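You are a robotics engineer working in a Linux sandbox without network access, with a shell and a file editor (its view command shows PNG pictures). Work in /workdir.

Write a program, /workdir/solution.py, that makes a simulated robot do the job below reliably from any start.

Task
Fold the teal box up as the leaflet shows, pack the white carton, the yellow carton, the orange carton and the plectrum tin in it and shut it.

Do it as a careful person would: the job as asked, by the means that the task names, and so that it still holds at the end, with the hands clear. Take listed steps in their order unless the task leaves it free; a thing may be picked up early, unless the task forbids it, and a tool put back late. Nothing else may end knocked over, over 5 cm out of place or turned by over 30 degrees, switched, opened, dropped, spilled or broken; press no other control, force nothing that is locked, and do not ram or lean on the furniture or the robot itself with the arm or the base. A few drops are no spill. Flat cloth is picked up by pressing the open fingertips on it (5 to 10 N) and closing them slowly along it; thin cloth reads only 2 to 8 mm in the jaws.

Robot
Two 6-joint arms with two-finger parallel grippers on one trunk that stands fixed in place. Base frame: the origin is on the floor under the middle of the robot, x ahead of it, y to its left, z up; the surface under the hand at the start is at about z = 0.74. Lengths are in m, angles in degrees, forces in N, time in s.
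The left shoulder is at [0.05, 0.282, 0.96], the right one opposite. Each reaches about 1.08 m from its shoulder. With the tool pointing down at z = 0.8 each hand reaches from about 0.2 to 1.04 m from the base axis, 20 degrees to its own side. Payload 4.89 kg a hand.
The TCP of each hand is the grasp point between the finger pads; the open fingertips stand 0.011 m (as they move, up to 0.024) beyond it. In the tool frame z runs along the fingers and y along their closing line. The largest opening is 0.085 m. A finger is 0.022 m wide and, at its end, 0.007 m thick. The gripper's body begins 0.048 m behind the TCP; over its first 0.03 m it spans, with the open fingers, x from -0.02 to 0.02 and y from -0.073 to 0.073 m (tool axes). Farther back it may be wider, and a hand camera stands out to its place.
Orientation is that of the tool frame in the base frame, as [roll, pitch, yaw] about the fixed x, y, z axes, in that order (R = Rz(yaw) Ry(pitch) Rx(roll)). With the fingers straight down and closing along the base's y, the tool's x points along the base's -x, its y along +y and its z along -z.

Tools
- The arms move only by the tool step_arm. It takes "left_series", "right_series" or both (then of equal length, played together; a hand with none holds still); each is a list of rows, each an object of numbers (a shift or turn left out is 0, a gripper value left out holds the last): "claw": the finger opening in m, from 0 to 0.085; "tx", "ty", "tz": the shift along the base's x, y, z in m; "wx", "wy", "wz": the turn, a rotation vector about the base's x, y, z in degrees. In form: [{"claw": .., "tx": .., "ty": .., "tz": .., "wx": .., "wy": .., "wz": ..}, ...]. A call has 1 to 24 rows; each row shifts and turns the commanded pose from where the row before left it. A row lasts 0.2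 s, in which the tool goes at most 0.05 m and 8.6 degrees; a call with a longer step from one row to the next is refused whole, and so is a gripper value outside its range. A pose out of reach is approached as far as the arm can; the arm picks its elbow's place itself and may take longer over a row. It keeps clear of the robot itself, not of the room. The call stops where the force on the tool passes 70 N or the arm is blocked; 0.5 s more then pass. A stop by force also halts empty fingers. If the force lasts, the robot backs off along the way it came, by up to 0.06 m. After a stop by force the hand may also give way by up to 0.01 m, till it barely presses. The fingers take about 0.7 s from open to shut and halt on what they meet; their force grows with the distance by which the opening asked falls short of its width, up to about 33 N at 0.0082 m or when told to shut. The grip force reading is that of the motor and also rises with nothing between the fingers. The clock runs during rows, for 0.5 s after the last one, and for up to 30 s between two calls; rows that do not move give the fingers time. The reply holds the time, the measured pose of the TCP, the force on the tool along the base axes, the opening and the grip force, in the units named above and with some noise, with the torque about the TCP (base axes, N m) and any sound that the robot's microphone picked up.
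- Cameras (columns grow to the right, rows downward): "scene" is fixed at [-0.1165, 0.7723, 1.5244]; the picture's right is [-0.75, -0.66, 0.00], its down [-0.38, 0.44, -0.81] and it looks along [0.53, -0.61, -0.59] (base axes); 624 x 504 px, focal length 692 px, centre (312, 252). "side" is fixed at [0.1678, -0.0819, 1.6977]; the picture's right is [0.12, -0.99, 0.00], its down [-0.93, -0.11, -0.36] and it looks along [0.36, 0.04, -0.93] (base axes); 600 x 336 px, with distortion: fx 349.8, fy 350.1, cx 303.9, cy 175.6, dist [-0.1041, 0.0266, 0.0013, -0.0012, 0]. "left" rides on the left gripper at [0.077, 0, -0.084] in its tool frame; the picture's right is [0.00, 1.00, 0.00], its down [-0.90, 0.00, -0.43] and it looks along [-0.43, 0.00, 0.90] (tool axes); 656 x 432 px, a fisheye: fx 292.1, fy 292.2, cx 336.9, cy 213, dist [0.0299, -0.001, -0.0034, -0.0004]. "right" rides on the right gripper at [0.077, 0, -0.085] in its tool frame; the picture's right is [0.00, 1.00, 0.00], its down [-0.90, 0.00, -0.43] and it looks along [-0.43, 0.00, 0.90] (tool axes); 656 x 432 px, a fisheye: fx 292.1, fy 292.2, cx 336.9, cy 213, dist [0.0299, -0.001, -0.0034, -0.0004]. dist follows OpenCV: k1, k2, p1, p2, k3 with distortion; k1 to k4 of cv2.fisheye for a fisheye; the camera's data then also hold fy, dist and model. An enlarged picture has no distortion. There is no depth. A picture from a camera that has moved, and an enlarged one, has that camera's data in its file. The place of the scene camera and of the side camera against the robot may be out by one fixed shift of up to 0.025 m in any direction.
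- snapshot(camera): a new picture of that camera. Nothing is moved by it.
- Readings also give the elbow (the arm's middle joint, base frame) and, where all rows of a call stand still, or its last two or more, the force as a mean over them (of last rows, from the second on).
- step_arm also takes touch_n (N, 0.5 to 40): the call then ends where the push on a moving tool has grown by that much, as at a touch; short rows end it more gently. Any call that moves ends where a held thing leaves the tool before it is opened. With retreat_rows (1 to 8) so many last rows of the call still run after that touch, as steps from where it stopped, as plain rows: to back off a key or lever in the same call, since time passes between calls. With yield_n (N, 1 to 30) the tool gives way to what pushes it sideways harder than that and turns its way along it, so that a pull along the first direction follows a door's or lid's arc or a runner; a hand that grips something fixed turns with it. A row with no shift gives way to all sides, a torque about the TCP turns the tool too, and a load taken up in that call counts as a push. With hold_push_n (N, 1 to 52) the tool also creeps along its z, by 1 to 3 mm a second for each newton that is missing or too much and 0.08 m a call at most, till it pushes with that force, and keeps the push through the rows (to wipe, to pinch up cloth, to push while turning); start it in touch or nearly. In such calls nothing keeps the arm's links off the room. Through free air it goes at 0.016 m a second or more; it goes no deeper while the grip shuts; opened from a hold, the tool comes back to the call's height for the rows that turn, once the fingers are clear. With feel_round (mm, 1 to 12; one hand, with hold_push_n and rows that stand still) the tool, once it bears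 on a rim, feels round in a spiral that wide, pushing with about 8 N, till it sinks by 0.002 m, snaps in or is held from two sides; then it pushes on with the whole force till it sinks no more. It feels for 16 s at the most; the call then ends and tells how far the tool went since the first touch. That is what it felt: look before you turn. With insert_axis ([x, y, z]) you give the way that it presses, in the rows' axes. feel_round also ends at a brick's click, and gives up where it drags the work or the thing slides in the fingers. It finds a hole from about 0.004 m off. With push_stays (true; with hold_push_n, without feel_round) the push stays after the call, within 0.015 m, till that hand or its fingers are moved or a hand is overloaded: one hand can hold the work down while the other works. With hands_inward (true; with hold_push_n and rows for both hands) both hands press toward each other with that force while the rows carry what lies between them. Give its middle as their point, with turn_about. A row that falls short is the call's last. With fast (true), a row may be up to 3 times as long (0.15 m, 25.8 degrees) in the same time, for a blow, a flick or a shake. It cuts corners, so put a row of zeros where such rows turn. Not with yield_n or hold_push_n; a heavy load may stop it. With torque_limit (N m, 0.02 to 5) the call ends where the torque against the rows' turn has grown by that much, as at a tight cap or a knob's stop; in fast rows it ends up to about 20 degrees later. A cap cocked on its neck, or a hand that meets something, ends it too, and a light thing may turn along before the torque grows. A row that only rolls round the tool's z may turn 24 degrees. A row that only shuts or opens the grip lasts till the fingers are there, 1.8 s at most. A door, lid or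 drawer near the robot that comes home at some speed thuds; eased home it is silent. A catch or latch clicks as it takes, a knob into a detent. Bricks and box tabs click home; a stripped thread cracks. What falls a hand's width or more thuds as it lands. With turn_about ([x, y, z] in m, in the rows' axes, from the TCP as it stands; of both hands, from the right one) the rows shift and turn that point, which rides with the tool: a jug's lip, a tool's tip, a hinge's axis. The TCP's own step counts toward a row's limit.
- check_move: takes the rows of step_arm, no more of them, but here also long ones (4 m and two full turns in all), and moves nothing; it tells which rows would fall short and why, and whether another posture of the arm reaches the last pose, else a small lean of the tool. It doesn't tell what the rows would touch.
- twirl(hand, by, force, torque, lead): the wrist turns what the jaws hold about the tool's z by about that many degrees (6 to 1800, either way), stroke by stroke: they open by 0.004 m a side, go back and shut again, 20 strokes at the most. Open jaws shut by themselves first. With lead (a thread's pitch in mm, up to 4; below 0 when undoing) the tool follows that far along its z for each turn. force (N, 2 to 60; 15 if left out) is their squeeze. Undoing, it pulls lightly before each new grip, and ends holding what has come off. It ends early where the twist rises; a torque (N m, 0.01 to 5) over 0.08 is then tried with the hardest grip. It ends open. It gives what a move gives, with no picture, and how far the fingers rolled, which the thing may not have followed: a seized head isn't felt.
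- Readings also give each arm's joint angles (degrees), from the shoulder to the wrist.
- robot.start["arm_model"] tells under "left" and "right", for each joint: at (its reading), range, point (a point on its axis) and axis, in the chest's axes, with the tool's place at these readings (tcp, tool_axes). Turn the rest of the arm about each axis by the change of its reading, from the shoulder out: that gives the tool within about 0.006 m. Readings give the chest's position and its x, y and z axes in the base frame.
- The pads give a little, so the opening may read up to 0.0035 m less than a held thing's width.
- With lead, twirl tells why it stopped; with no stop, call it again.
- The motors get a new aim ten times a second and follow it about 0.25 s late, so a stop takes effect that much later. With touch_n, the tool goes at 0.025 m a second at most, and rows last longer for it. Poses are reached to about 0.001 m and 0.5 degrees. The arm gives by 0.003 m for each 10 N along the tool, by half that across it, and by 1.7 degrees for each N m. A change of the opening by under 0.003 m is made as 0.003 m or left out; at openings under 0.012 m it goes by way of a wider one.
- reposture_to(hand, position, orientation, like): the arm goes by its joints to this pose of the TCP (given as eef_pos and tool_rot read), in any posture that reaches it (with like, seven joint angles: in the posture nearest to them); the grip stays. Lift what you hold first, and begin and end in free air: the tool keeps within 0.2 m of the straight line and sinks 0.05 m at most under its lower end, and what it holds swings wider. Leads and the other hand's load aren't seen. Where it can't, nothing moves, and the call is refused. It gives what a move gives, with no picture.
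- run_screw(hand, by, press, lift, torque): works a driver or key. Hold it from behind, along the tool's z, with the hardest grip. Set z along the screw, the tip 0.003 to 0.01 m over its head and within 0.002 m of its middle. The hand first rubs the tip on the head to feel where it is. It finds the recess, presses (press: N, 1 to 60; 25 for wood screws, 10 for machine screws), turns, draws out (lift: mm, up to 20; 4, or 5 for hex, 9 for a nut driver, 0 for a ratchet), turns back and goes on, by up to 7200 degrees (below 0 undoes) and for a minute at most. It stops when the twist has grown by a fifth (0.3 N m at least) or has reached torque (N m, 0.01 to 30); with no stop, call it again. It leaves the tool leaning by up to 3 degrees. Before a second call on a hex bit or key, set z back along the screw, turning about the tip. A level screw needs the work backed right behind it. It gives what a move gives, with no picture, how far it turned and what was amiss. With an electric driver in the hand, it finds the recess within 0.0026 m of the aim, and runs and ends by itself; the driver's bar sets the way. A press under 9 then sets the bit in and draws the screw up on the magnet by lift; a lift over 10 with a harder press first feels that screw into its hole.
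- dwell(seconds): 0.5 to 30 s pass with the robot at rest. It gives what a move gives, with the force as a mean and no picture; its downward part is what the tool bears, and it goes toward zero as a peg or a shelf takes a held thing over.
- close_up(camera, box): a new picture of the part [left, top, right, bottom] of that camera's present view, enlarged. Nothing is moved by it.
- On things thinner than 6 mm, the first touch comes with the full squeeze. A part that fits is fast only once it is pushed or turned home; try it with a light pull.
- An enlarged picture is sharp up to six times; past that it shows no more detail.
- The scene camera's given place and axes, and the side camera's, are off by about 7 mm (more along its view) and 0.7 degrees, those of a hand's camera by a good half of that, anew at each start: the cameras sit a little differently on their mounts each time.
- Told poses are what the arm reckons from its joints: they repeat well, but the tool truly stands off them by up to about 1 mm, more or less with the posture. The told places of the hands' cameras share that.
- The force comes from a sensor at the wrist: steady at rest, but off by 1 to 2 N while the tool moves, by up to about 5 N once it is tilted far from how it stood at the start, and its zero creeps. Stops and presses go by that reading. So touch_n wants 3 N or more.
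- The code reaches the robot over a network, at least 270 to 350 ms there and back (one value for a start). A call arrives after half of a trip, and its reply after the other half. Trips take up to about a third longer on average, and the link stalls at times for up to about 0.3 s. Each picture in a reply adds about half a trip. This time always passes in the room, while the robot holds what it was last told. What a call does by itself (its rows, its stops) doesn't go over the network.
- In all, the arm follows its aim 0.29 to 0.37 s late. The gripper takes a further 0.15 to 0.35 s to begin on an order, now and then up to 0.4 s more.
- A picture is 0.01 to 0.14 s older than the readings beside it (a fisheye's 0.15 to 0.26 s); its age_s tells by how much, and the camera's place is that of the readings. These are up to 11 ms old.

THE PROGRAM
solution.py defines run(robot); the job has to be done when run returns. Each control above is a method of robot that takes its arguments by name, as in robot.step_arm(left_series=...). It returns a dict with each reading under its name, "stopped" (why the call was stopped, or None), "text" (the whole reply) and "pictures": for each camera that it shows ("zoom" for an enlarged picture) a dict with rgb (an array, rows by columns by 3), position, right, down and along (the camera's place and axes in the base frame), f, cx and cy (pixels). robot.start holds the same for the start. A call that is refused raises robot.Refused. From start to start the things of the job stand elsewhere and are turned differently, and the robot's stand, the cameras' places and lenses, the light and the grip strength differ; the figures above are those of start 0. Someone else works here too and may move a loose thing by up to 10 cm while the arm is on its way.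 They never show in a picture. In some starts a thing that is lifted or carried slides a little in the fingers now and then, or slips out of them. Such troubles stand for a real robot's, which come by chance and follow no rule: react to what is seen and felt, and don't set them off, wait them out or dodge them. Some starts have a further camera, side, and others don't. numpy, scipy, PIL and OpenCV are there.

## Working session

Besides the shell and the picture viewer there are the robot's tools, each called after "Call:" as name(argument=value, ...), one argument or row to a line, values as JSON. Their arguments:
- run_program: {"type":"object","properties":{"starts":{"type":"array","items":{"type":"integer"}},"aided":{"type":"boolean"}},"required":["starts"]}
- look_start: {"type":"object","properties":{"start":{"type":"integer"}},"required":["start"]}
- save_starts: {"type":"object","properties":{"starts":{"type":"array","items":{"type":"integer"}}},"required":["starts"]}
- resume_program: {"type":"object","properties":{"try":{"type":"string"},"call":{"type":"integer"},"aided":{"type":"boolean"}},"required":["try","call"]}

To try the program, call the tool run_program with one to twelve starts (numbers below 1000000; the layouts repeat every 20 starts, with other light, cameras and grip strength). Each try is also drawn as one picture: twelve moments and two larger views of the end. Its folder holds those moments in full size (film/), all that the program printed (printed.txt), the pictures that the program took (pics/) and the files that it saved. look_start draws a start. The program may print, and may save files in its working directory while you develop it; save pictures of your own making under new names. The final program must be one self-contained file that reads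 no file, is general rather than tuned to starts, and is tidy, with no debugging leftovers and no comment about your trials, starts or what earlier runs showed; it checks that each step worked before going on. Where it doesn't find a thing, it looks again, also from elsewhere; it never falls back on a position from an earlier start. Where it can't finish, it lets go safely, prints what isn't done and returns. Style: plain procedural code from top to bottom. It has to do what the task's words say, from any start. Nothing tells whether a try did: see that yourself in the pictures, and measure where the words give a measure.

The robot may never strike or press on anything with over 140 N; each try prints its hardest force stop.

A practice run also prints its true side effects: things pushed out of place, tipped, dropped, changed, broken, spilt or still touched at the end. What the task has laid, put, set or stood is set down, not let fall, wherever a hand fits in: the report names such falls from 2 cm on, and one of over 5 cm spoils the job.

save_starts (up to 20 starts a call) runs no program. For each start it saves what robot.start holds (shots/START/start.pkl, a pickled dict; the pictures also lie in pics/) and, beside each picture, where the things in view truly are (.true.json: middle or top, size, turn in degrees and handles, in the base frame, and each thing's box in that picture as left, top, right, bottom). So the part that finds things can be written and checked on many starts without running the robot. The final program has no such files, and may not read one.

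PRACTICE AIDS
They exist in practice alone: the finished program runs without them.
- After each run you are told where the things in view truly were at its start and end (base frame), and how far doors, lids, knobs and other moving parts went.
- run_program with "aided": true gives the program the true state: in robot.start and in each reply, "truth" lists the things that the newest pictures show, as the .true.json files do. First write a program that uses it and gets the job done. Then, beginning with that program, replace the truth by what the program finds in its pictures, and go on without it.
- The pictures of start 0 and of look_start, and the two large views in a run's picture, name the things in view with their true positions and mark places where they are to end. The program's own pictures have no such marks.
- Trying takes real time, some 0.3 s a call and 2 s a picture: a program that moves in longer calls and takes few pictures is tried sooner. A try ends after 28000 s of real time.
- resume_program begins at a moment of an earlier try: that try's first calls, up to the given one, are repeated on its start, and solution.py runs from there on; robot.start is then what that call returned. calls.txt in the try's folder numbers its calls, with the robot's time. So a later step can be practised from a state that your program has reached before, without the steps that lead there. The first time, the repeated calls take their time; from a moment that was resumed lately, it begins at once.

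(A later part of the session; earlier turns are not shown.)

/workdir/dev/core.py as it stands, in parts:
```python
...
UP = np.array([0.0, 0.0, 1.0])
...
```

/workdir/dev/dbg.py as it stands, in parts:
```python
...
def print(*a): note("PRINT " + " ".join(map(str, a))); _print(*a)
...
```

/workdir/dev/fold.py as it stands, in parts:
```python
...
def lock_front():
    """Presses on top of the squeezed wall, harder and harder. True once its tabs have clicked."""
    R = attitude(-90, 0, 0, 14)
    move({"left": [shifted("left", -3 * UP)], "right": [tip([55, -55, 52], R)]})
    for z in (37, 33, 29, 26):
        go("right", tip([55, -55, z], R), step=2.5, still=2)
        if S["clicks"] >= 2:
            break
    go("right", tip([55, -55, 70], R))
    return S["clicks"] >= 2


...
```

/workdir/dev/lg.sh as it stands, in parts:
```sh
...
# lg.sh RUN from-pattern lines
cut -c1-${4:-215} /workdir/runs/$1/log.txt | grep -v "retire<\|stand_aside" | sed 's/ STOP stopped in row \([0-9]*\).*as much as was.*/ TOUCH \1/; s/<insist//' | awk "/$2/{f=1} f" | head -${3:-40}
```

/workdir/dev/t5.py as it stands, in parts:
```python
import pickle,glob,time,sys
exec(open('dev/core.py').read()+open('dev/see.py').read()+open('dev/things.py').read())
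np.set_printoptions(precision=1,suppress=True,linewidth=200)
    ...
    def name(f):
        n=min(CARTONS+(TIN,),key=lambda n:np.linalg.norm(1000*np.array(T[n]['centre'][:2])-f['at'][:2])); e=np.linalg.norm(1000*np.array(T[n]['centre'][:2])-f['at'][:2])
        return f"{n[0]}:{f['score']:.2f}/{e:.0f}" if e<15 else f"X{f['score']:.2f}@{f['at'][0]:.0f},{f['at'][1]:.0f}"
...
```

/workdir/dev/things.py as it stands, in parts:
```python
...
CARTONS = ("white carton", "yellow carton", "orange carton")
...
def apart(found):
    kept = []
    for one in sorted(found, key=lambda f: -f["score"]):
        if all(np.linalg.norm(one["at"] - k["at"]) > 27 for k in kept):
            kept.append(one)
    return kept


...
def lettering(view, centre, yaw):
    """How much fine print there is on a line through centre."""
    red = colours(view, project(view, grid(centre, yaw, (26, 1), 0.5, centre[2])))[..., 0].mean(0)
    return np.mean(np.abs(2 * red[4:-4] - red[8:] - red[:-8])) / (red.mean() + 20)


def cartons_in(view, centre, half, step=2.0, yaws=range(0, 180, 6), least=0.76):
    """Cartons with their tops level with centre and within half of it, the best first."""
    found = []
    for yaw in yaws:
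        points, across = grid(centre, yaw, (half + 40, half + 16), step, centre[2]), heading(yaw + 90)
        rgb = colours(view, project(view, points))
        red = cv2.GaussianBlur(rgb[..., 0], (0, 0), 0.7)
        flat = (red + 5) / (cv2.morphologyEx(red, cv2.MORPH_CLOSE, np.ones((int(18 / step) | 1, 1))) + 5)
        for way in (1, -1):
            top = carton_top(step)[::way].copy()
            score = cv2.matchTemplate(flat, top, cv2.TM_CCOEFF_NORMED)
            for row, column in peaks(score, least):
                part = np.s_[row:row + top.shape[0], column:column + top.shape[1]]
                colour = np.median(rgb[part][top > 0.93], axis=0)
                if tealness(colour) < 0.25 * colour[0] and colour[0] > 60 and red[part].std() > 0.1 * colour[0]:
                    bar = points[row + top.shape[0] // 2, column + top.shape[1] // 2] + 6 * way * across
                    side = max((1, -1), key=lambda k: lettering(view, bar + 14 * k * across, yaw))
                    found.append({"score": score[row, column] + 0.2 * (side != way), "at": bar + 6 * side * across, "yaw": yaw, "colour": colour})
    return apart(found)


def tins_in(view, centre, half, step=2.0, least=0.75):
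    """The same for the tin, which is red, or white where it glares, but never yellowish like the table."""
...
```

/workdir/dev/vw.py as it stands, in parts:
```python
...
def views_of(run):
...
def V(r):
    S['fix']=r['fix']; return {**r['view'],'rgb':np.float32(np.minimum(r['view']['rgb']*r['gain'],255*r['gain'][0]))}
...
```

```bash
cd /workdir; python3 - <<'E'
s=open('dev/things.py').read()
a=s.index("                    bar = points["); b=s.index("    return apart(found)\n\n\ndef tins_in")
s=s[:a]+'''                    at = points[row + top.shape[0] // 2, column + top.shape[1] // 2]
                    found.append({"score": score[row, column] + lettering(view, at - 8.7 * way * across, yaw), "at": at, "yaw": yaw, "colour": colour})
'''+s[b:]
open('dev/things.py','w').write(s)
E
python3 dev/t8.py 057 054 052 051 050 049 | cut -c1-250; cat > /tmp/a.py <<'E'
exec(open('/workdir/dev/t7.py').read())
L=lettering; lettering=lambda *a:0
out=[]
for run in ('057','054','052','051'):
  for r in views_of(run):
    if 'sight_held' in r['where']:
        v=V(r); d,name=min((np.linalg.norm(1000*np.array(t['centre'])-r['tips']),n) for n,t in r['truth'].items() if n in CARTONS)
        t=r['truth'][name]; f=cartons_in(v,r['tips']+12*UP,16,0.5,t['yaw']+np.arange(-6,6.1,1.5),0.4)
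        out.append((round(float(f[0]['score']),2),r['run'][:3]+r['run'][9:],r['n'],name[0]))
print(sorted(out))
E
python3 /tmp/a.py
```

```text
none 057_start48 243 sight_held<g yellow carton 0 2
none 052_start20 269 sight_held<g yellow carton 0 1
105 [1.  0.6 0.5] coarse flips 34 182
[(0.0, '05220', 269, 'y'), (0.0, '05748', 243, 'y'), (1.11, '05744', 224, 'w'), (1.11, '05744', 272, 'o'), (1.12, '05743', 275, 'w'), (1.12, '05743', 239, 'w'), (1.12, '0541', 242, 'w'), (1.13, '05743', 253, 'w'), (1.13, '05743', 237, 'w'), (1.13, '0
[(0.41, '05220', 314, 'o'), (0.87, '0545', 27, 'o'), (0.87, '05748', 243, 'y'), (0.88, '0545', 352, 'o'), (0.89, '05220', 269, 'y'), (0.89, '05743', 292, 'y'), (0.89, '05748', 260, 'o'), (0.9, '05120', 269, 'y'), (0.9, '0541', 276, 'o'), (0.9, '05743', 325, 'o'), (0.9, '05744', 249, 'y'), (0.9, '05746', 240, 'y'), (0.91, '05220', 288, 'o'), (0.91, '0545', 308, 'y'), (0.91, '05744', 266, 'o'), (0.91, '05748', 226, 'w'), (0.92, '05120', 252, 'w'), (0.92, '05220', 252, 'w'), (0.92, '0541', 259, 'y'), (0.92, '0545', 291, 'w'), (0.94, '0541', 242, 'w'), (0.94, '05743', 275, 'w'), (0.94, '05746', 223, 'w'), (0.95, '05744', 232, 'w')]
```

```bash
cd /workdir; cat > dev/sm.py <<'E'
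"""sm.py RUN...: one-line-per-aspect summary of tries"""
import sys,glob,re,numpy as np
for pat in sys.argv[1:]:
  for d in sorted(glob.glob(f'/workdir/runs/{pat}*')):
    L=open(d+'/log.txt').read().split('\n'); print('--',d.split('/')[-1],end=' ')
    B=[l for l in L if ' BOX ' in l]
    ag=[float(re.search(r' (-?\d\.\d\d) \[',l).group(1)) for l in B]
    er=np.array([[float(x) for x in re.search(r'err \[(.*?)\]',l).group(1).split()] for l in B if 'err' in l] or [[0,0,0]])
    print(f"agr {min(ag,default=0):.2f} err {np.abs(er).max(0)} settle {sum('BOX settle' in l for l in B)}",' '.join(x[1:] for l in B for x in re.findall(r'\*\S+',l)))
    F=lambda l:max([np.linalg.norm([float(x) for x in m.split()]) for m in re.findall(r' F \[(.*?)\]',l)] or [0])
    rf=[l for l in L if re.search(r't=\S+ roll_front',l)]; lk=[l for l in L if re.search(r't=\S+ lock_front',l)]; sl=[l for l in L if re.search(r't=\S+ shut_lid',l)]
    g=lambda l:(re.search(r' o (\S+)(?: g (\d+))?',l).groups(''))
    print('   roll',' '.join(f"{F(l):.0f}/{float(g(l)[0]):.0f}"+('g'+g(l)[1] if g(l)[1] else '') for l in rf[1:]),'| lock',' '.join(f"{F(l):.0f}"+'c'*l.count('click') for l in lk),'| lid',' '.join(f"{F(l):.0f}" for l in sl),'|',*[l[l.index('<end>')+6:] for l in L if '<end>' in l and 0])
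E
python3 dev/sm.py 057; python3 dev/mk.py
```

```text
-- 057_start43 agr 0.79 err [2.2 1.2 0.8] settle 4 RS=90 LS=89 LFE=91(87) RFE=87 inner=21 front=32(38) LBE=86 RBE=88(85) RW=90 flap=49(53) LW=87(90) back=40
   roll 6/0g31 2/54 4/42 1/0g31 2/24 3/23g8 2/20g10 2/16g14 1/12g9 1/9g39 1/30 | lock 9 23 32 41cc 0 | lid 1 1 3 2 5 4 3 2 1 |
-- 057_start44 agr 0.80 err [1.7 1.3 0.7] settle 3 RS=90 LS=90 LFE=88 RFE=86 inner=21 front=33(37) LBE=85 RBE=88(85) RW=90 flap=47(52) LW=90(93) back=40
   roll 5/0g19 1/54 5/42 1/0g19 3/25g4 4/24g10 2/20g9 1/14g6 0/11g5 0/9g28 1/30 | lock 7 25cc 1 | lid 1 2 4 2 5 4 2 2 1 |
-- 057_start46 agr 0.76 err [1.6 0.8 0.6] settle 2 RS=90 LS=90 LFE=87 RFE=87 inner=22 front=33(37) LBE=89(85) RBE=87(85) RW=89 flap=49(51) LW=90(92) back=41
   roll 4/0g32 1/55 4/42 1/0g33 4/25 4/23g11 3/20g15 2/16g16 2/13g14 1/9g41 1/30 | lock 7 26 35 43cc 1 | lid  |
-- 057_start48 agr 0.77 err [1.5 1.7 0.6] settle 2 RS=90 LS=90 LFE=86 RFE=86 inner=20(22) front=32(37) LBE=87(84) RBE=88(85) RW=90 flap=49(54) LW=89(91) back=41
   roll 5/0g35 2/54 3/42 2/0g35 1/22g4 1/20g3 1/18g6 1/14 1/10 1/9g36 1/30 | lock 8 26 36 44cc 1 | lid 2 2 3 3 4 1 4 3 1 |
```

Call:
run_program(
  starts=[45,47,49,50,51,52],
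  aided=true,
)

```text
start 45: the program ran to its end; ended at 819 s after 347 calls; force stops 0; side effects: none; picture: runs/058_start45/film.png
truly, at the start (base frame, m): teal box middle [0.49, 0.043, 0.741], turned 97.0 degrees; white carton middle [0.367, 0.375, 0.75], turned -44.0 degrees; teal box inside top [0.488, 0.042, 0.743], turned 97.0 degrees; yellow carton middle [0.475, 0.318, 0.75], turned -32.0 degrees; orange carton middle [0.476, -0.152, 0.75], turned -92.0 degrees; plectrum tin middle [0.379, -0.2, 0.748], turned -135.0 degrees; teal box left front ear middle [0.588, -0.06, 0.741], turned to -0.0 degrees (shut 90.0, open 0.0); teal box left side middle [0.505, -0.071, 0.741], turned to 0.0 degrees (shut 90.0, open 0.0); teal box left back ear middle [0.424, -0.081, 0.741], turned to 0.0 degrees (shut 90.0, open 0.0); teal box front wall middle [0.571, 0.053, 0.741], turned to -0.0 degrees (shut 90.0, open 0.0); teal box wall top middle [0.597, 0.056, 0.741], turned to -0.0 degrees (shut 90.0, open 0.0); teal box inner wall middle [0.622, 0.06, 0.741], turned to -0.0 degrees (shut 90.0, open 0.0); teal box right front ear middle [0.559, 0.166, 0.741], turned to -0.0 degrees (shut 90.0, open 0.0); teal box back wall middle [0.409, 0.032, 0.741], turned to -0.0 degrees (shut 90.0, open 0.0); teal box left lid wing middle [0.344, -0.081, 0.741], turned to 0.0 degrees (shut 90.0, open 0.0); box folding leaflet middle [0.847, 0.067, 0.873], turned -94.0 degrees
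truly, at the end (base frame, m): teal box middle [0.494, 0.02, 0.741], turned -90.0 degrees; white carton middle [0.493, 0.048, 0.753], turned -1.0 degrees; teal box inside top [0.495, 0.02, 0.743], turned -90.0 degrees; yellow carton middle [0.496, 0.08, 0.753], turned -1.0 degrees; orange carton middle [0.494, 0.016, 0.753], turned -1.0 degrees; plectrum tin middle [0.496, -0.031, 0.751], turned -45.0 degrees; teal box right side middle [0.493, -0.072, 0.764], turned to 90.6 degrees (shut 90.0, open 0.0); teal box right lid wing middle [0.498, -0.068, 0.768], turned to 89.4 degrees (shut 90.0, open 0.0); teal box left side middle [0.494, 0.111, 0.764], turned to 90.9 degrees (shut 90.0, open 0.0); teal box left lid wing middle [0.499, 0.106, 0.768], turned to 90.3 degrees (shut 90.0, open 0.0); teal box right front ear middle [0.438, -0.043, 0.764], turned to 89.6 degrees (shut 90.0, open 0.0); teal box left front ear middle [0.438, 0.082, 0.764], turned to 89.6 degrees (shut 90.0, open 0.0); teal box right back ear middle [0.549, -0.047, 0.764], turned to 89.4 degrees (shut 90.0, open 0.0); teal box left back ear middle [0.55, 0.085, 0.763], turned to 89.4 degrees (shut 90.0, open 0.0); teal box wall top middle [0.438, 0.02, 0.787], turned to 80.6 degrees (shut 90.0, open 0.0); teal box lid middle [0.501, 0.02, 0.784], turned to 95.0 degrees (shut 90.0, open 0.0)
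truly, parts that move: teal box left front ear turns from 90 (shut) to 0 (open) degrees: -0 at the start, -77.7 to 152.7 on the way, 89.6 at the end; teal box left side turns from 90 (shut) to 0 (open) degrees: 0 at the start, 0 to 160.5 on the way, 90.9 at the end; teal box left back ear turns from 90 (shut) to 0 (open) degrees: 0 at the start, -77.7 to 149.7 on the way, 89.4 at the end; teal box front wall turns from 90 (shut) to 0 (open) degrees: -0 at the start, -0.1 to 90.6 on the way, 89.4 at the end; teal box wall top turns from 90 (shut) to 0 (open) degrees: -0 at the start, -0 to 92.7 on the way, 80.6 at the end; teal box inner wall turns from 90 (shut) to 0 (open) degrees: -0 at the start, -0.4 to 108.3 on the way, 98.4 at the end; teal box right front ear turns from 90 (shut) to 0 (open) degrees: -0 at the start, -77.9 to 152 on the way, 89.6 at the end; teal box back wall turns from 90 (shut) to 0 (open) degrees: -0 at the start, -0.1 to 87.3 on the way, 87.3 at the end
The box is folded, packed and shut.

start 47: the program ran to its end; ended at 784 s after 342 calls; force stops 0; side effects: none; picture: runs/058_start47/film.png
truly, at the start (base frame, m): teal box middle [0.499, -0.093, 0.742], turned 179.0 degrees; white carton middle [0.475, 0.219, 0.75], turned -84.0 degrees; teal box inside top [0.499, -0.095, 0.743], turned 179.0 degrees; yellow carton middle [0.599, 0.226, 0.75], turned 169.0 degrees; orange carton middle [0.632, -0.393, 0.75], turned -110.0 degrees; plectrum tin middle [0.544, -0.368, 0.748], turned -138.0 degrees; teal box inner wall middle [0.502, 0.04, 0.742], turned to 0.0 degrees (shut 90.0, open 0.0); teal box wall top middle [0.502, 0.015, 0.742], turned to 0.0 degrees (shut 90.0, open 0.0); teal box front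 wall middle [0.501, -0.011, 0.742], turned to -0.0 degrees (shut 90.0, open 0.0); teal box left front ear middle [0.615, -0.012, 0.742], turned to -0.0 degrees (shut 90.0, open 0.0); teal box lid middle [0.495, -0.251, 0.742], turned to -0.0 degrees (shut 90.0, open 0.0); teal box lid flap middle [0.493, -0.323, 0.741], turned to 0.0 degrees (shut 90.0, open 0.0); teal box back wall middle [0.497, -0.175, 0.742], turned to 0.0 degrees (shut 90.0, open 0.0); teal box left lid wing middle [0.598, -0.257, 0.742], turned to 0.0 degrees (shut 90.0, open 0.0); teal box right front ear middle [0.387, -0.006, 0.742], turned to -0.0 degrees (shut 90.0, open 0.0); teal box right lid wing middle [0.391, -0.251, 0.742], turned to 0.0 degrees (shut 90.0, open 0.0)
truly, at the end (base frame, m): teal box middle [0.495, -0.035, 0.741], turned -92.0 degrees; white carton middle [0.497, -0.006, 0.753], turned -1.0 degrees; teal box inside top [0.497, -0.035, 0.743], turned -92.0 degrees; yellow carton middle [0.498, 0.026, 0.753], turned 179.0 degrees; orange carton middle [0.497, -0.038, 0.753], turned 179.0 degrees; plectrum tin middle [0.497, -0.086, 0.751], turned -51.0 degrees; teal box right lid wing middle [0.498, -0.122, 0.769], turned to 89.3 degrees (shut 90.0, open 0.0); teal box right side middle [0.493, -0.126, 0.764], turned to 90.9 degrees (shut 90.0, open 0.0); teal box left lid wing middle [0.503, 0.052, 0.769], turned to 89.7 degrees (shut 90.0, open 0.0); teal box left side middle [0.498, 0.057, 0.764], turned to 90.8 degrees (shut 90.0, open 0.0); teal box left front ear middle [0.441, 0.03, 0.764], turned to 89.6 degrees (shut 90.0, open 0.0); teal box right front ear middle [0.438, -0.095, 0.764], turned to 89.6 degrees (shut 90.0, open 0.0); teal box right back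 ear middle [0.549, -0.102, 0.764], turned to 89.4 degrees (shut 90.0, open 0.0); teal box left back ear middle [0.553, 0.03, 0.764], turned to 89.4 degrees (shut 90.0, open 0.0); teal box lid middle [0.502, -0.035, 0.785], turned to 93.9 degrees (shut 90.0, open 0.0); teal box wall top middle [0.439, -0.033, 0.787], turned to 82.3 degrees (shut 90.0, open 0.0)
truly, parts that move: teal box inner wall turns from 90 (shut) to 0 (open) degrees: 0 at the start, -0.4 to 108.9 on the way, 96.7 at the end; teal box wall top turns from 90 (shut) to 0 (open) degrees: 0 at the start, 0 to 97.6 on the way, 82.3 at the end; teal box front wall turns from 90 (shut) to 0 (open) degrees: -0 at the start, -0.1 to 90.6 on the way, 89.4 at the end; teal box left front ear turns from 90 (shut) to 0 (open) degrees: -0 at the start, -77.2 to 152.8 on the way, 89.6 at the end; teal box lid turns from 90 (shut) to 0 (open) degrees: -0 at the start, -2.4 to 93.9 on the way, 93.9 at the end; teal box lid flap turns from 90 (shut) to 0 (open) degrees: 0 at the start, 0 to 98.3 on the way, 85.6 at the end; teal box back wall turns from 90 (shut) to 0 (open) degrees: 0 at the start, -0.1 to 87.2 on the way, 87.2 at the end; teal box left lid wing turns from 90 (shut) to 0 (open) degrees: 0 at the start, 0 to 165.9 on the way, 89.7 at the end
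Trying again to pack the white carton: the white carton is not in sight
The box is folded, packed and shut.

start 49: the program ran to its end; ended at 770 s after 319 calls; force stops 0; side effects: none; picture: runs/058_start49/film.png
truly, at the start (base frame, m): teal box middle [0.431, -0.026, 0.741], turned -85.0 degrees; white carton middle [0.368, 0.28, 0.75], turned 137.0 degrees; teal box inside top [0.432, -0.026, 0.743], turned -85.0 degrees; yellow carton middle [0.538, 0.244, 0.75], turned 40.0 degrees; orange carton middle [0.468, -0.221, 0.75], turned -105.0 degrees; plectrum tin middle [0.362, -0.277, 0.748], turned 58.0 degrees; teal box right back ear middle [0.52, -0.133, 0.741], turned to 0.0 degrees (shut 90.0, open 0.0); teal box right lid wing middle [0.599, -0.116, 0.741], turned to 0.0 degrees (shut 90.0, open 0.0); teal box right side middle [0.44, -0.14, 0.741], turned to 0.0 degrees (shut 90.0, open 0.0); teal box left lid wing middle [0.583, 0.09, 0.741], turned to 0.0 degrees (shut 90.0, open 0.0); teal box right front ear middle [0.356, -0.146, 0.741], turned to -0.0 degrees (shut 90.0, open 0.0); teal box lid middle [0.588, -0.013, 0.741], turned to -0.0 degrees (shut 90.0, open 0.0); teal box back wall middle [0.512, -0.02, 0.741], turned to -0.0 degrees (shut 90.0, open 0.0); teal box left back ear middle [0.502, 0.094, 0.741], turned to 0.0 degrees (shut 90.0, open 0.0); box folding leaflet middle [0.862, 0.014, 0.873], turned -103.0 degrees; teal box lid flap middle [0.66, -0.008, 0.741], turned to 0.0 degrees (shut 90.0, open 0.0)
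truly, at the end (base frame, m): teal box middle [0.492, -0.001, 0.741], turned -90.0 degrees; white carton middle [0.492, 0.026, 0.753], turned 180.0 degrees; teal box inside top [0.494, -0.001, 0.743], turned -90.0 degrees; yellow carton middle [0.493, 0.058, 0.753], turned 0.0 degrees; orange carton middle [0.492, -0.006, 0.753], turned 180.0 degrees; plectrum tin middle [0.494, -0.053, 0.751], turned 148.0 degrees; teal box right side middle [0.492, -0.092, 0.764], turned to 90.5 degrees (shut 90.0, open 0.0); teal box right lid wing middle [0.497, -0.088, 0.768], turned to 89.2 degrees (shut 90.0, open 0.0); teal box left side middle [0.492, 0.09, 0.764], turned to 90.8 degrees (shut 90.0, open 0.0); teal box left lid wing middle [0.497, 0.086, 0.768], turned to 89.8 degrees (shut 90.0, open 0.0); teal box right front ear middle [0.436, -0.063, 0.764], turned to 89.6 degrees (shut 90.0, open 0.0); teal box left front ear middle [0.436, 0.062, 0.764], turned to 89.6 degrees (shut 90.0, open 0.0); teal box right back ear middle [0.548, -0.067, 0.764], turned to 89.4 degrees (shut 90.0, open 0.0); teal box left back ear middle [0.548, 0.065, 0.764], turned to 89.4 degrees (shut 90.0, open 0.0); teal box wall top middle [0.436, -0.001, 0.787], turned to 82.3 degrees (shut 90.0, open 0.0); teal box lid middle [0.499, -0.001, 0.785], turned to 94.3 degrees (shut 90.0, open 0.0)
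truly, parts that move: teal box right back ear turns from 90 (shut) to 0 (open) degrees: 0 at the start, -77.6 to 148.4 on the way, 89.4 at the end; teal box right lid wing turns from 90 (shut) to 0 (open) degrees: 0 at the start, 0 to 165.1 on the way, 89.2 at the end; teal box right side turns from 90 (shut) to 0 (open) degrees: 0 at the start, 0 to 160.5 on the way, 90.5 at the end; teal box left lid wing turns from 90 (shut) to 0 (open) degrees: 0 at the start, 0 to 165.9 on the way, 89.8 at the end; teal box right front ear turns from 90 (shut) to 0 (open) degrees: -0 at the start, -77.6 to 152.2 on the way, 89.6 at the end; teal box lid turns from 90 (shut) to 0 (open) degrees: -0 at the start, -3.5 to 94.3 on the way, 94.3 at the end; teal box back wall turns from 90 (shut) to 0 (open) degrees: -0 at the start, -0.1 to 87.3 on the way, 87.3 at the end; teal box left back ear turns from 90 (shut) to 0 (open) degrees: 0 at the start, -77.7 to 148.8 on the way, 89.4 at the end
The box is folded, packed and shut.

start 50: the program ran to its end; ended at 854 s after 364 calls; force stops 0; side effects: none; picture: runs/058_start50/film.png
truly, at the start (base frame, m): teal box middle [0.553, 0.073, 0.741], turned 67.0 degrees; white carton middle [0.467, 0.32, 0.75], turned 165.0 degrees; teal box inside top [0.551, 0.074, 0.743], turned 67.0 degrees; yellow carton middle [0.575, 0.36, 0.75], turned 86.0 degrees; orange carton middle [0.621, -0.203, 0.75], turned -120.0 degrees; plectrum tin middle [0.514, -0.146, 0.748], turned 48.0 degrees; teal box left front ear middle [0.586, -0.065, 0.741], turned to -0.0 degrees (shut 90.0, open 0.0); teal box right lid wing middle [0.445, 0.231, 0.741], turned to 0.0 degrees (shut 90.0, open 0.0); teal box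 right back ear middle [0.522, 0.21, 0.741], turned to 0.0 degrees (shut 90.0, open 0.0); teal box left side middle [0.508, -0.032, 0.741], turned to 0.0 degrees (shut 90.0, open 0.0); teal box right side middle [0.597, 0.178, 0.741], turned to 0.0 degrees (shut 90.0, open 0.0); teal box inner wall middle [0.675, 0.021, 0.741], turned to -0.0 degrees (shut 90.0, open 0.0); teal box wall top middle [0.652, 0.031, 0.741], turned to -0.0 degrees (shut 90.0, open 0.0); teal box front wall middle [0.628, 0.041, 0.741], turned to -0.0 degrees (shut 90.0, open 0.0); teal box lid middle [0.407, 0.134, 0.741], turned to -0.0 degrees (shut 90.0, open 0.0); teal box left back ear middle [0.434, 0.0, 0.741], turned to 0.0 degrees (shut 90.0, open 0.0)
truly, at the end (base frame, m): teal box middle [0.497, 0.001, 0.741], turned -91.0 degrees; white carton middle [0.499, 0.027, 0.753], turned 178.0 degrees; teal box inside top [0.499, 0.001, 0.743], turned -91.0 degrees; yellow carton middle [0.502, 0.059, 0.753], turned -2.0 degrees; orange carton middle [0.497, -0.005, 0.753], turned 178.0 degrees; plectrum tin middle [0.497, -0.049, 0.751], turned 144.0 degrees; teal box right lid wing middle [0.5, -0.086, 0.769], turned to 88.8 degrees (shut 90.0, open 0.0); teal box right side middle [0.495, -0.09, 0.764], turned to 90.6 degrees (shut 90.0, open 0.0); teal box left side middle [0.499, 0.092, 0.764], turned to 90.9 degrees (shut 90.0, open 0.0); teal box left lid wing middle [0.504, 0.088, 0.769], turned to 91.5 degrees (shut 90.0, open 0.0); teal box left front ear middle [0.442, 0.065, 0.764], turned to 89.6 degrees (shut 90.0, open 0.0); teal box right front ear middle [0.44, -0.06, 0.764], turned to 89.6 degrees (shut 90.0, open 0.0); teal box right back ear middle [0.551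, -0.066, 0.764], turned to 89.4 degrees (shut 90.0, open 0.0); teal box left back ear middle [0.554, 0.066, 0.764], turned to 89.4 degrees (shut 90.0, open 0.0); teal box lid middle [0.504, 0.001, 0.785], turned to 94.0 degrees (shut 90.0, open 0.0); teal box wall top middle [0.441, 0.003, 0.787], turned to 80.8 degrees (shut 90.0, open 0.0)
truly, parts that move: teal box left front ear turns from 90 (shut) to 0 (open) degrees: -0 at the start, -77.1 to 151.9 on the way, 89.6 at the end; teal box right lid wing turns from 90 (shut) to 0 (open) degrees: 0 at the start, 0 to 163.6 on the way, 88.8 at the end; teal box right back ear turns from 90 (shut) to 0 (open) degrees: 0 at the start, -76.5 to 147.9 on the way, 89.4 at the end; teal box left side turns from 90 (shut) to 0 (open) degrees: 0 at the start, 0 to 160.3 on the way, 90.9 at the end; teal box right side turns from 90 (shut) to 0 (open) degrees: 0 at the start, 0 to 160.2 on the way, 90.6 at the end; teal box inner wall turns from 90 (shut) to 0 (open) degrees: -0 at the start, -0.4 to 103.6 on the way, 98.2 at the end; teal box wall top turns from 90 (shut) to 0 (open) degrees: -0 at the start, -0 to 98.2 on the way, 80.8 at the end; teal box front wall turns from 90 (shut) to 0 (open) degrees: -0 at the start, -0.1 to 90.7 on the way, 89.4 at the end
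The box is folded, packed and shut.

start 51: the program ran to its end; ended at 788 s after 345 calls; force stops 0; side effects: none; picture: runs/058_start51/film.png
truly, at the start (base frame, m): teal box middle [0.59, 0.023, 0.741], turned -54.0 degrees; white carton middle [0.564, 0.238, 0.75], turned 145.0 degrees; teal box inside top [0.591, 0.024, 0.743], turned -54.0 degrees; yellow carton middle [0.679, 0.261, 0.75], turned 135.0 degrees; orange carton middle [0.673, -0.271, 0.75], turned 64.0 degrees; plectrum tin middle [0.589, -0.25, 0.748], turned 166.0 degrees; teal box left lid wing middle [0.66, 0.201, 0.741], turned to 0.0 degrees (shut 90.0, open 0.0); teal box right front ear middle [0.589, -0.119, 0.741], turned to -0.0 degrees (shut 90.0, open 0.0); teal box left back ear middle [0.589, 0.162, 0.741], turned to 0.0 degrees (shut 90.0, open 0.0); teal box lid flap middle [0.776, 0.158, 0.741], turned to 0.0 degrees (shut 90.0, open 0.0); teal box right side middle [0.657, -0.07, 0.741], turned to 0.0 degrees (shut 90.0, open 0.0); teal box lid middle [0.718, 0.116, 0.741], turned to -0.0 degrees (shut 90.0, open 0.0); teal box right back ear middle [0.723, -0.022, 0.741], turned to 0.0 degrees (shut 90.0, open 0.0); teal box left side middle [0.523, 0.115, 0.741], turned to 0.0 degrees (shut 90.0, open 0.0); teal box back wall middle [0.656, 0.071, 0.741], turned to -0.0 degrees (shut 90.0, open 0.0); teal box wall top middle [0.503, -0.041, 0.741], turned to -0.0 degrees (shut 90.0, open 0.0)
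truly, at the end (base frame, m): teal box middle [0.495, 0.002, 0.741], turned -91.0 degrees; white carton middle [0.496, 0.028, 0.753], turned 178.0 degrees; teal box inside top [0.497, 0.002, 0.743], turned -91.0 degrees; yellow carton middle [0.498, 0.06, 0.753], turned 178.0 degrees; orange carton middle [0.496, -0.004, 0.753], turned -2.0 degrees; plectrum tin middle [0.496, -0.049, 0.751], turned -106.0 degrees; teal box right lid wing middle [0.498, -0.085, 0.769], turned to 89.9 degrees (shut 90.0, open 0.0); teal box right side middle [0.493, -0.089, 0.764], turned to 90.8 degrees (shut 90.0, open 0.0); teal box left lid wing middle [0.502, 0.089, 0.769], turned to 89.5 degrees (shut 90.0, open 0.0); teal box left side middle [0.497, 0.093, 0.764], turned to 91.0 degrees (shut 90.0, open 0.0); teal box right front ear middle [0.437, -0.059, 0.764], turned to 89.6 degrees (shut 90.0, open 0.0); teal box left front ear middle [0.441, 0.066, 0.764], turned to 89.6 degrees (shut 90.0, open 0.0); teal box right back ear middle [0.549, -0.065, 0.764], turned to 89.4 degrees (shut 90.0, open 0.0); teal box left back ear middle [0.553, 0.066, 0.763], turned to 89.4 degrees (shut 90.0, open 0.0); teal box lid middle [0.502, 0.002, 0.785], turned to 94.0 degrees (shut 90.0, open 0.0); teal box wall top middle [0.439, 0.004, 0.787], turned to 76.3 degrees (shut 90.0, open 0.0)
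truly, parts that move: teal box left lid wing turns from 90 (shut) to 0 (open) degrees: 0 at the start, 0 to 166.1 on the way, 89.5 at the end; teal box right front ear turns from 90 (shut) to 0 (open) degrees: -0 at the start, -76.5 to 152.4 on the way, 89.6 at the end; teal box left back ear turns from 90 (shut) to 0 (open) degrees: 0 at the start, -76.4 to 149.8 on the way, 89.4 at the end; teal box lid flap turns from 90 (shut) to 0 (open) degrees: 0 at the start, 0 to 100.1 on the way, 85.6 at the end; teal box right side turns from 90 (shut) to 0 (open) degrees: 0 at the start, 0 to 160.2 on the way, 90.8 at the end; teal box lid turns from 90 (shut) to 0 (open) degrees: -0 at the start, -0 to 94 on the way, 94 at the end; teal box right back ear turns from 90 (shut) to 0 (open) degrees: 0 at the start, -76.5 to 149.4 on the way, 89.4 at the end; teal box left side turns from 90 (shut) to 0 (open) degrees: 0 at the start, 0 to 160.2 on the way, 91 at the end
The box is folded, packed and shut.

start 52: the program ran to its end; ended at 809 s after 339 calls; force stops 0; side effects: none; picture: runs/058_start52/film.png
truly, at the start (base frame, m): teal box middle [0.5, 0.073, 0.741], turned 114.0 degrees; white carton middle [0.365, 0.378, 0.75], turned 8.0 degrees; teal box inside top [0.498, 0.073, 0.743], turned 114.0 degrees; yellow carton middle [0.54, 0.397, 0.75], turned -167.0 degrees; orange carton middle [0.517, -0.224, 0.75], turned -19.0 degrees; plectrum tin middle [0.39, -0.176, 0.748], turned -100.0 degrees; teal box right front ear middle [0.529, 0.212, 0.741], turned to -0.0 degrees (shut 90.0, open 0.0); teal box left side middle [0.547, -0.031, 0.741], turned to 0.0 degrees (shut 90.0, open 0.0); teal box right side middle [0.452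, 0.177, 0.741], turned to 0.0 degrees (shut 90.0, open 0.0); teal box left front ear middle [0.624, 0.004, 0.741], turned to -0.0 degrees (shut 90.0, open 0.0); teal box left back ear middle [0.473, -0.064, 0.741], turned to 0.0 degrees (shut 90.0, open 0.0); teal box inner wall middle [0.621, 0.128, 0.741], turned to -0.0 degrees (shut 90.0, open 0.0); teal box wall top middle [0.598, 0.118, 0.741], turned to -0.0 degrees (shut 90.0, open 0.0); teal box front wall middle [0.574, 0.107, 0.741], turned to -0.0 degrees (shut 90.0, open 0.0); box folding leaflet middle [0.852, 0.072, 0.873], turned -88.0 degrees; teal box left lid wing middle [0.396, -0.087, 0.741], turned to 0.0 degrees (shut 90.0, open 0.0)
truly, at the end (base frame, m): teal box middle [0.499, 0.05, 0.741], turned -90.0 degrees; white carton middle [0.499, 0.076, 0.753], turned -1.0 degrees; teal box inside top [0.501, 0.05, 0.743], turned -90.0 degrees; yellow carton middle [0.502, 0.108, 0.753], turned 179.0 degrees; orange carton middle [0.502, 0.044, 0.753], turned -1.0 degrees; plectrum tin middle [0.502, -0.001, 0.751], turned -11.0 degrees; teal box right lid wing middle [0.503, -0.037, 0.77], turned to 88.9 degrees (shut 90.0, open 0.0); teal box right side middle [0.498, -0.041, 0.764], turned to 90.9 degrees (shut 90.0, open 0.0); teal box left lid wing middle [0.505, 0.137, 0.77], turned to 89.9 degrees (shut 90.0, open 0.0); teal box left side middle [0.5, 0.141, 0.764], turned to 90.8 degrees (shut 90.0, open 0.0); teal box right front ear middle [0.443, -0.012, 0.764], turned to 89.6 degrees (shut 90.0, open 0.0); teal box left front ear middle [0.444, 0.113, 0.764], turned to 89.6 degrees (shut 90.0, open 0.0); teal box right back ear middle [0.555, -0.016, 0.764], turned to 89.4 degrees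 (shut 90.0, open 0.0); teal box left back ear middle [0.556, 0.115, 0.764], turned to 89.4 degrees (shut 90.0, open 0.0); teal box lid middle [0.506, 0.05, 0.786], turned to 93.3 degrees (shut 90.0, open 0.0); teal box wall top middle [0.443, 0.05, 0.787], turned to 81.7 degrees (shut 90.0, open 0.0)
truly, parts that move: teal box right front ear turns from 90 (shut) to 0 (open) degrees: -0 at the start, -76.7 to 152.2 on the way, 89.6 at the end; teal box left side turns from 90 (shut) to 0 (open) degrees: 0 at the start, 0 to 160.4 on the way, 90.8 at the end; teal box right side turns from 90 (shut) to 0 (open) degrees: 0 at the start, 0 to 160.2 on the way, 90.9 at the end; teal box left front ear turns from 90 (shut) to 0 (open) degrees: -0 at the start, -77.4 to 152.8 on the way, 89.6 at the end; teal box left back ear turns from 90 (shut) to 0 (open) degrees: 0 at the start, -77.4 to 148.9 on the way, 89.4 at the end; teal box inner wall turns from 90 (shut) to 0 (open) degrees: -0 at the start, -0.1 to 108.9 on the way, 97.3 at the end; teal box wall top turns from 90 (shut) to 0 (open) degrees: -0 at the start, -0 to 94.1 on the way, 81.7 at the end; teal box front wall turns from 90 (shut) to 0 (open) degrees: -0 at the start, -0.1 to 90.6 on the way, 89.4 at the end
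The box is folded, packed and shut.
```

```bash
cd /workdir; python3 dev/mk.py final; cp solution.py dev/old/final_v1.py; python3 dev/sm.py 058; grep -h "lock_front" runs/057_start46/log.txt | cut -c1-250
```

```text
-- 058_start45 agr 0.80 err [2.1 1.6 0.7] settle 5 RS=90 LS=90 LFE=89 RFE=88 inner=20 front=33(37) LBE=87 RBE=86 RW=90(92) flap=48(52) LW=90(92) back=40
   roll 7/0g34 1/54 2/42 2/0g34 2/25 2/22g6 1/19g11 1/16g11 1/10g6 1/9g45 1/30 | lock 5 29 40 46cc 1 | lid 2 2 3 2 5 3 5 3 1 |
-- 058_start47 agr 0.76 err [1.4 1.5 0.6] settle 3 RS=89(91) LS=90 LFE=87 RFE=86 inner=20 front=32(37) LBE=86 RBE=90(85) RW=91 flap=47(51) LW=90(92) back=40
   roll 5/0g36 1/54 5/43 1/0g36 5/25 4/23g9 3/20g14 3/16g16 1/11g8 1/9g44 1/30 | lock 3 29 40 47cc 0 | lid 1 1 4 2 5 5 4 3 0 |
-- 058_start49 agr 0.80 err [1.8 1.3 0.6] settle 3 RS=90 LS=90 LFE=87 RFE=87 inner=21 front=34(37) LBE=89(85) RBE=87(85) RW=90(92) flap=49(53) LW=90(92) back=40
   roll 6/0g24 1/54 3/42 1/0g24 3/25 3/22g4 2/18g5 0/12 1/10 1/10g30 1/30 | lock 6 26 1 | lid 0 1 4 2 5 5 3 2 1 |
-- 058_start50 agr 0.79 err [2.2 1.7 0.5] settle 4 RS=89 LS=90 LFE=87 RFE=89 inner=22 front=34(37) LBE=87(85) RBE=85 RW=89(91) flap=50(54) LW=91(94) back=41
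   roll 6/0g23 2/54 4/42 0/0g23 8/24g4 8/23g8 6/20g12 5/17g16 3/10g6 2/9g29 2/30 | lock 8 25cc 0 | lid 1 1 4 3 5 2 4 2 0 |
-- 058_start51 agr 0.81 err [2.2 0.9 0.8] settle 4 RS=89 LS=90 LFE=87 RFE=86 inner=19(23) front=32(38) LBE=89(85) RBE=87 RW=92 flap=49(52) LW=90 back=40
   roll 6/0g24 1/54 3/42 1/0g24 2/27g7 1/23g6 1/20g9 1/15g7 1/12g10 1/9g25 0/30 | lock 5 29 36 43 48cc 1 | lid 1 2 2 3 4 4 4 1 1 |
-- 058_start52 agr 0.78 err [1.1 1.1 0.6] settle 5 RS=89 LS=90 LFE=89 RFE=88 inner=20 front=33(38) LBE=86 RBE=87 RW=89 flap=49(52) LW=89(92) back=41
   roll 5/0g24 1/55 3/42 1/0g24 1/26 2/23g9 2/20g11 1/16g9 0/13g10 0/9g30 1/30 | lock 4 22 31 40cc 1 | lid 1 1 1 1 5 3 4 2 1 |
#120 t=276.3 lock_front<roll_front l [-32.3 -56.2  13.4] err [-0.3  0.5  2.5] F [-2.4 -1.5  6.9] o 9.4 g 41 r [ 54.  -53.3  53.7] err [-1.   1.8  1.7] F [-0.4  0.5  0.5] o 0.0 g 33 
#121 t=278.9 lock_front<roll_front r [ 54.1 -52.9  49.2] err [-0.9  2.1 12.2] F [ 2.8 -4.7 25. ] o 0.0 g 31 
#122 t=280.6 lock_front<roll_front r [ 53.8 -52.4  48.6] err [-1.1  2.6 15.6] F [ 3.4 -6.2 34.4] o 0.0 g 31 
#123 t=282.3 lock_front<roll_front r [ 53.8 -52.3  48.2] err [-1.1  2.6 19.2] F [ 5.1 -5.1 42.1] o 0.0 g 31 heard: click, click
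#124 t=283.6 lock_front<roll_front r [ 54.1 -53.4  71.8] err [-0.9  1.7  1.8] F [0.3 0.1 0.4] o 0.0 g 33 
```

View /workdir/runs/058_start52/film.png

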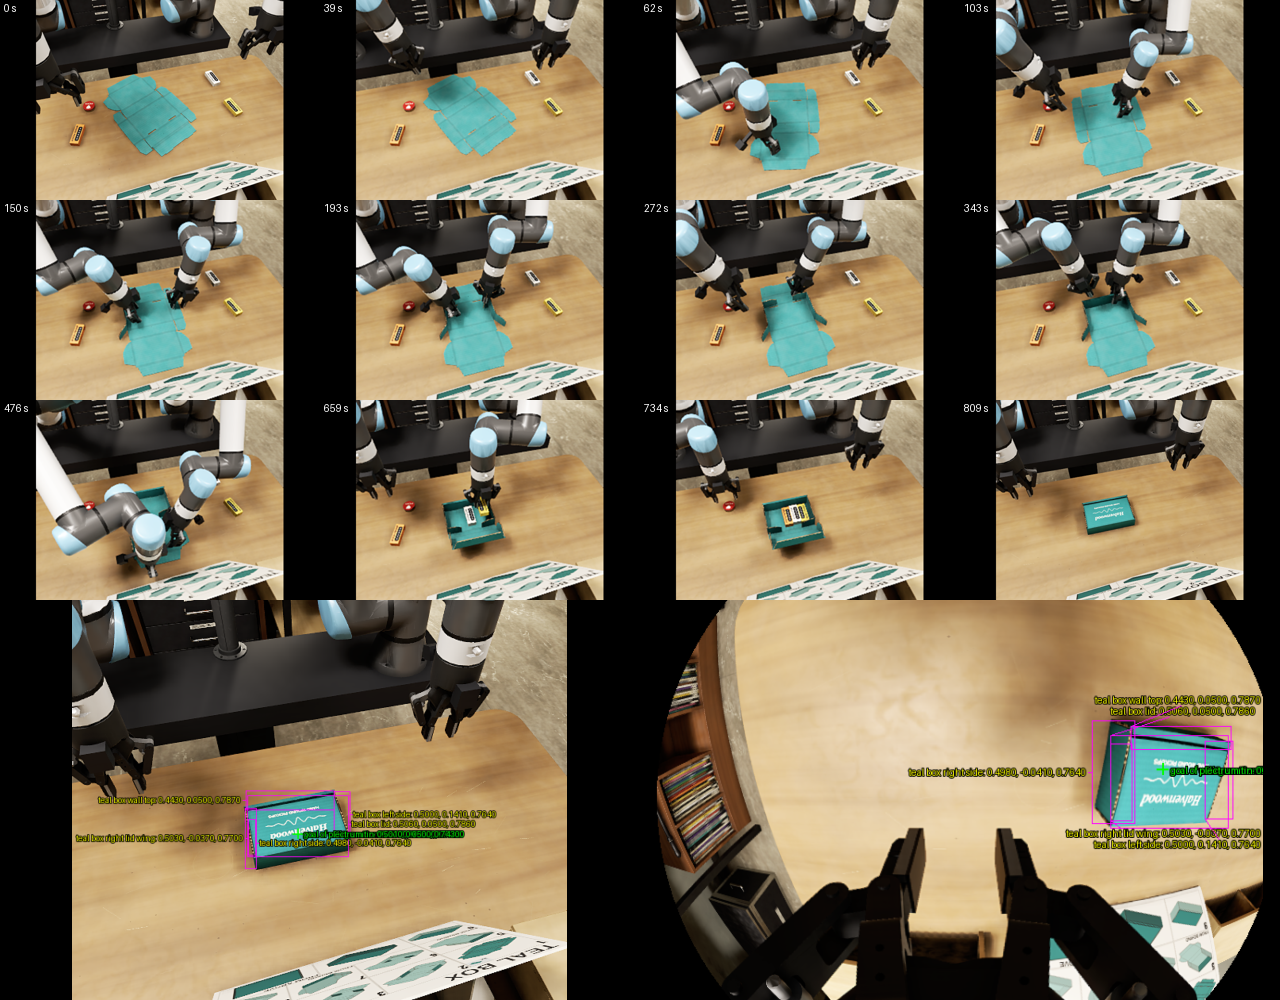

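```bash
cd /workdir; grep -h "click" runs/058_start49/log.txt | cut -c1-200; sed -i 's/for z in (37, 33, 29, 26):/for z in (37, 33, 29, 26, 23, 20):/' dev/fold.py; python3 dev/mk.py
```

```text
#121 t=296.3 roll_front<insist l [-32.6 -56.9  14.1] err [-0.5 -0.2  0.3] F [-0.2  0.5 -0.1] o 9.5 g 30 heard: click, click
```

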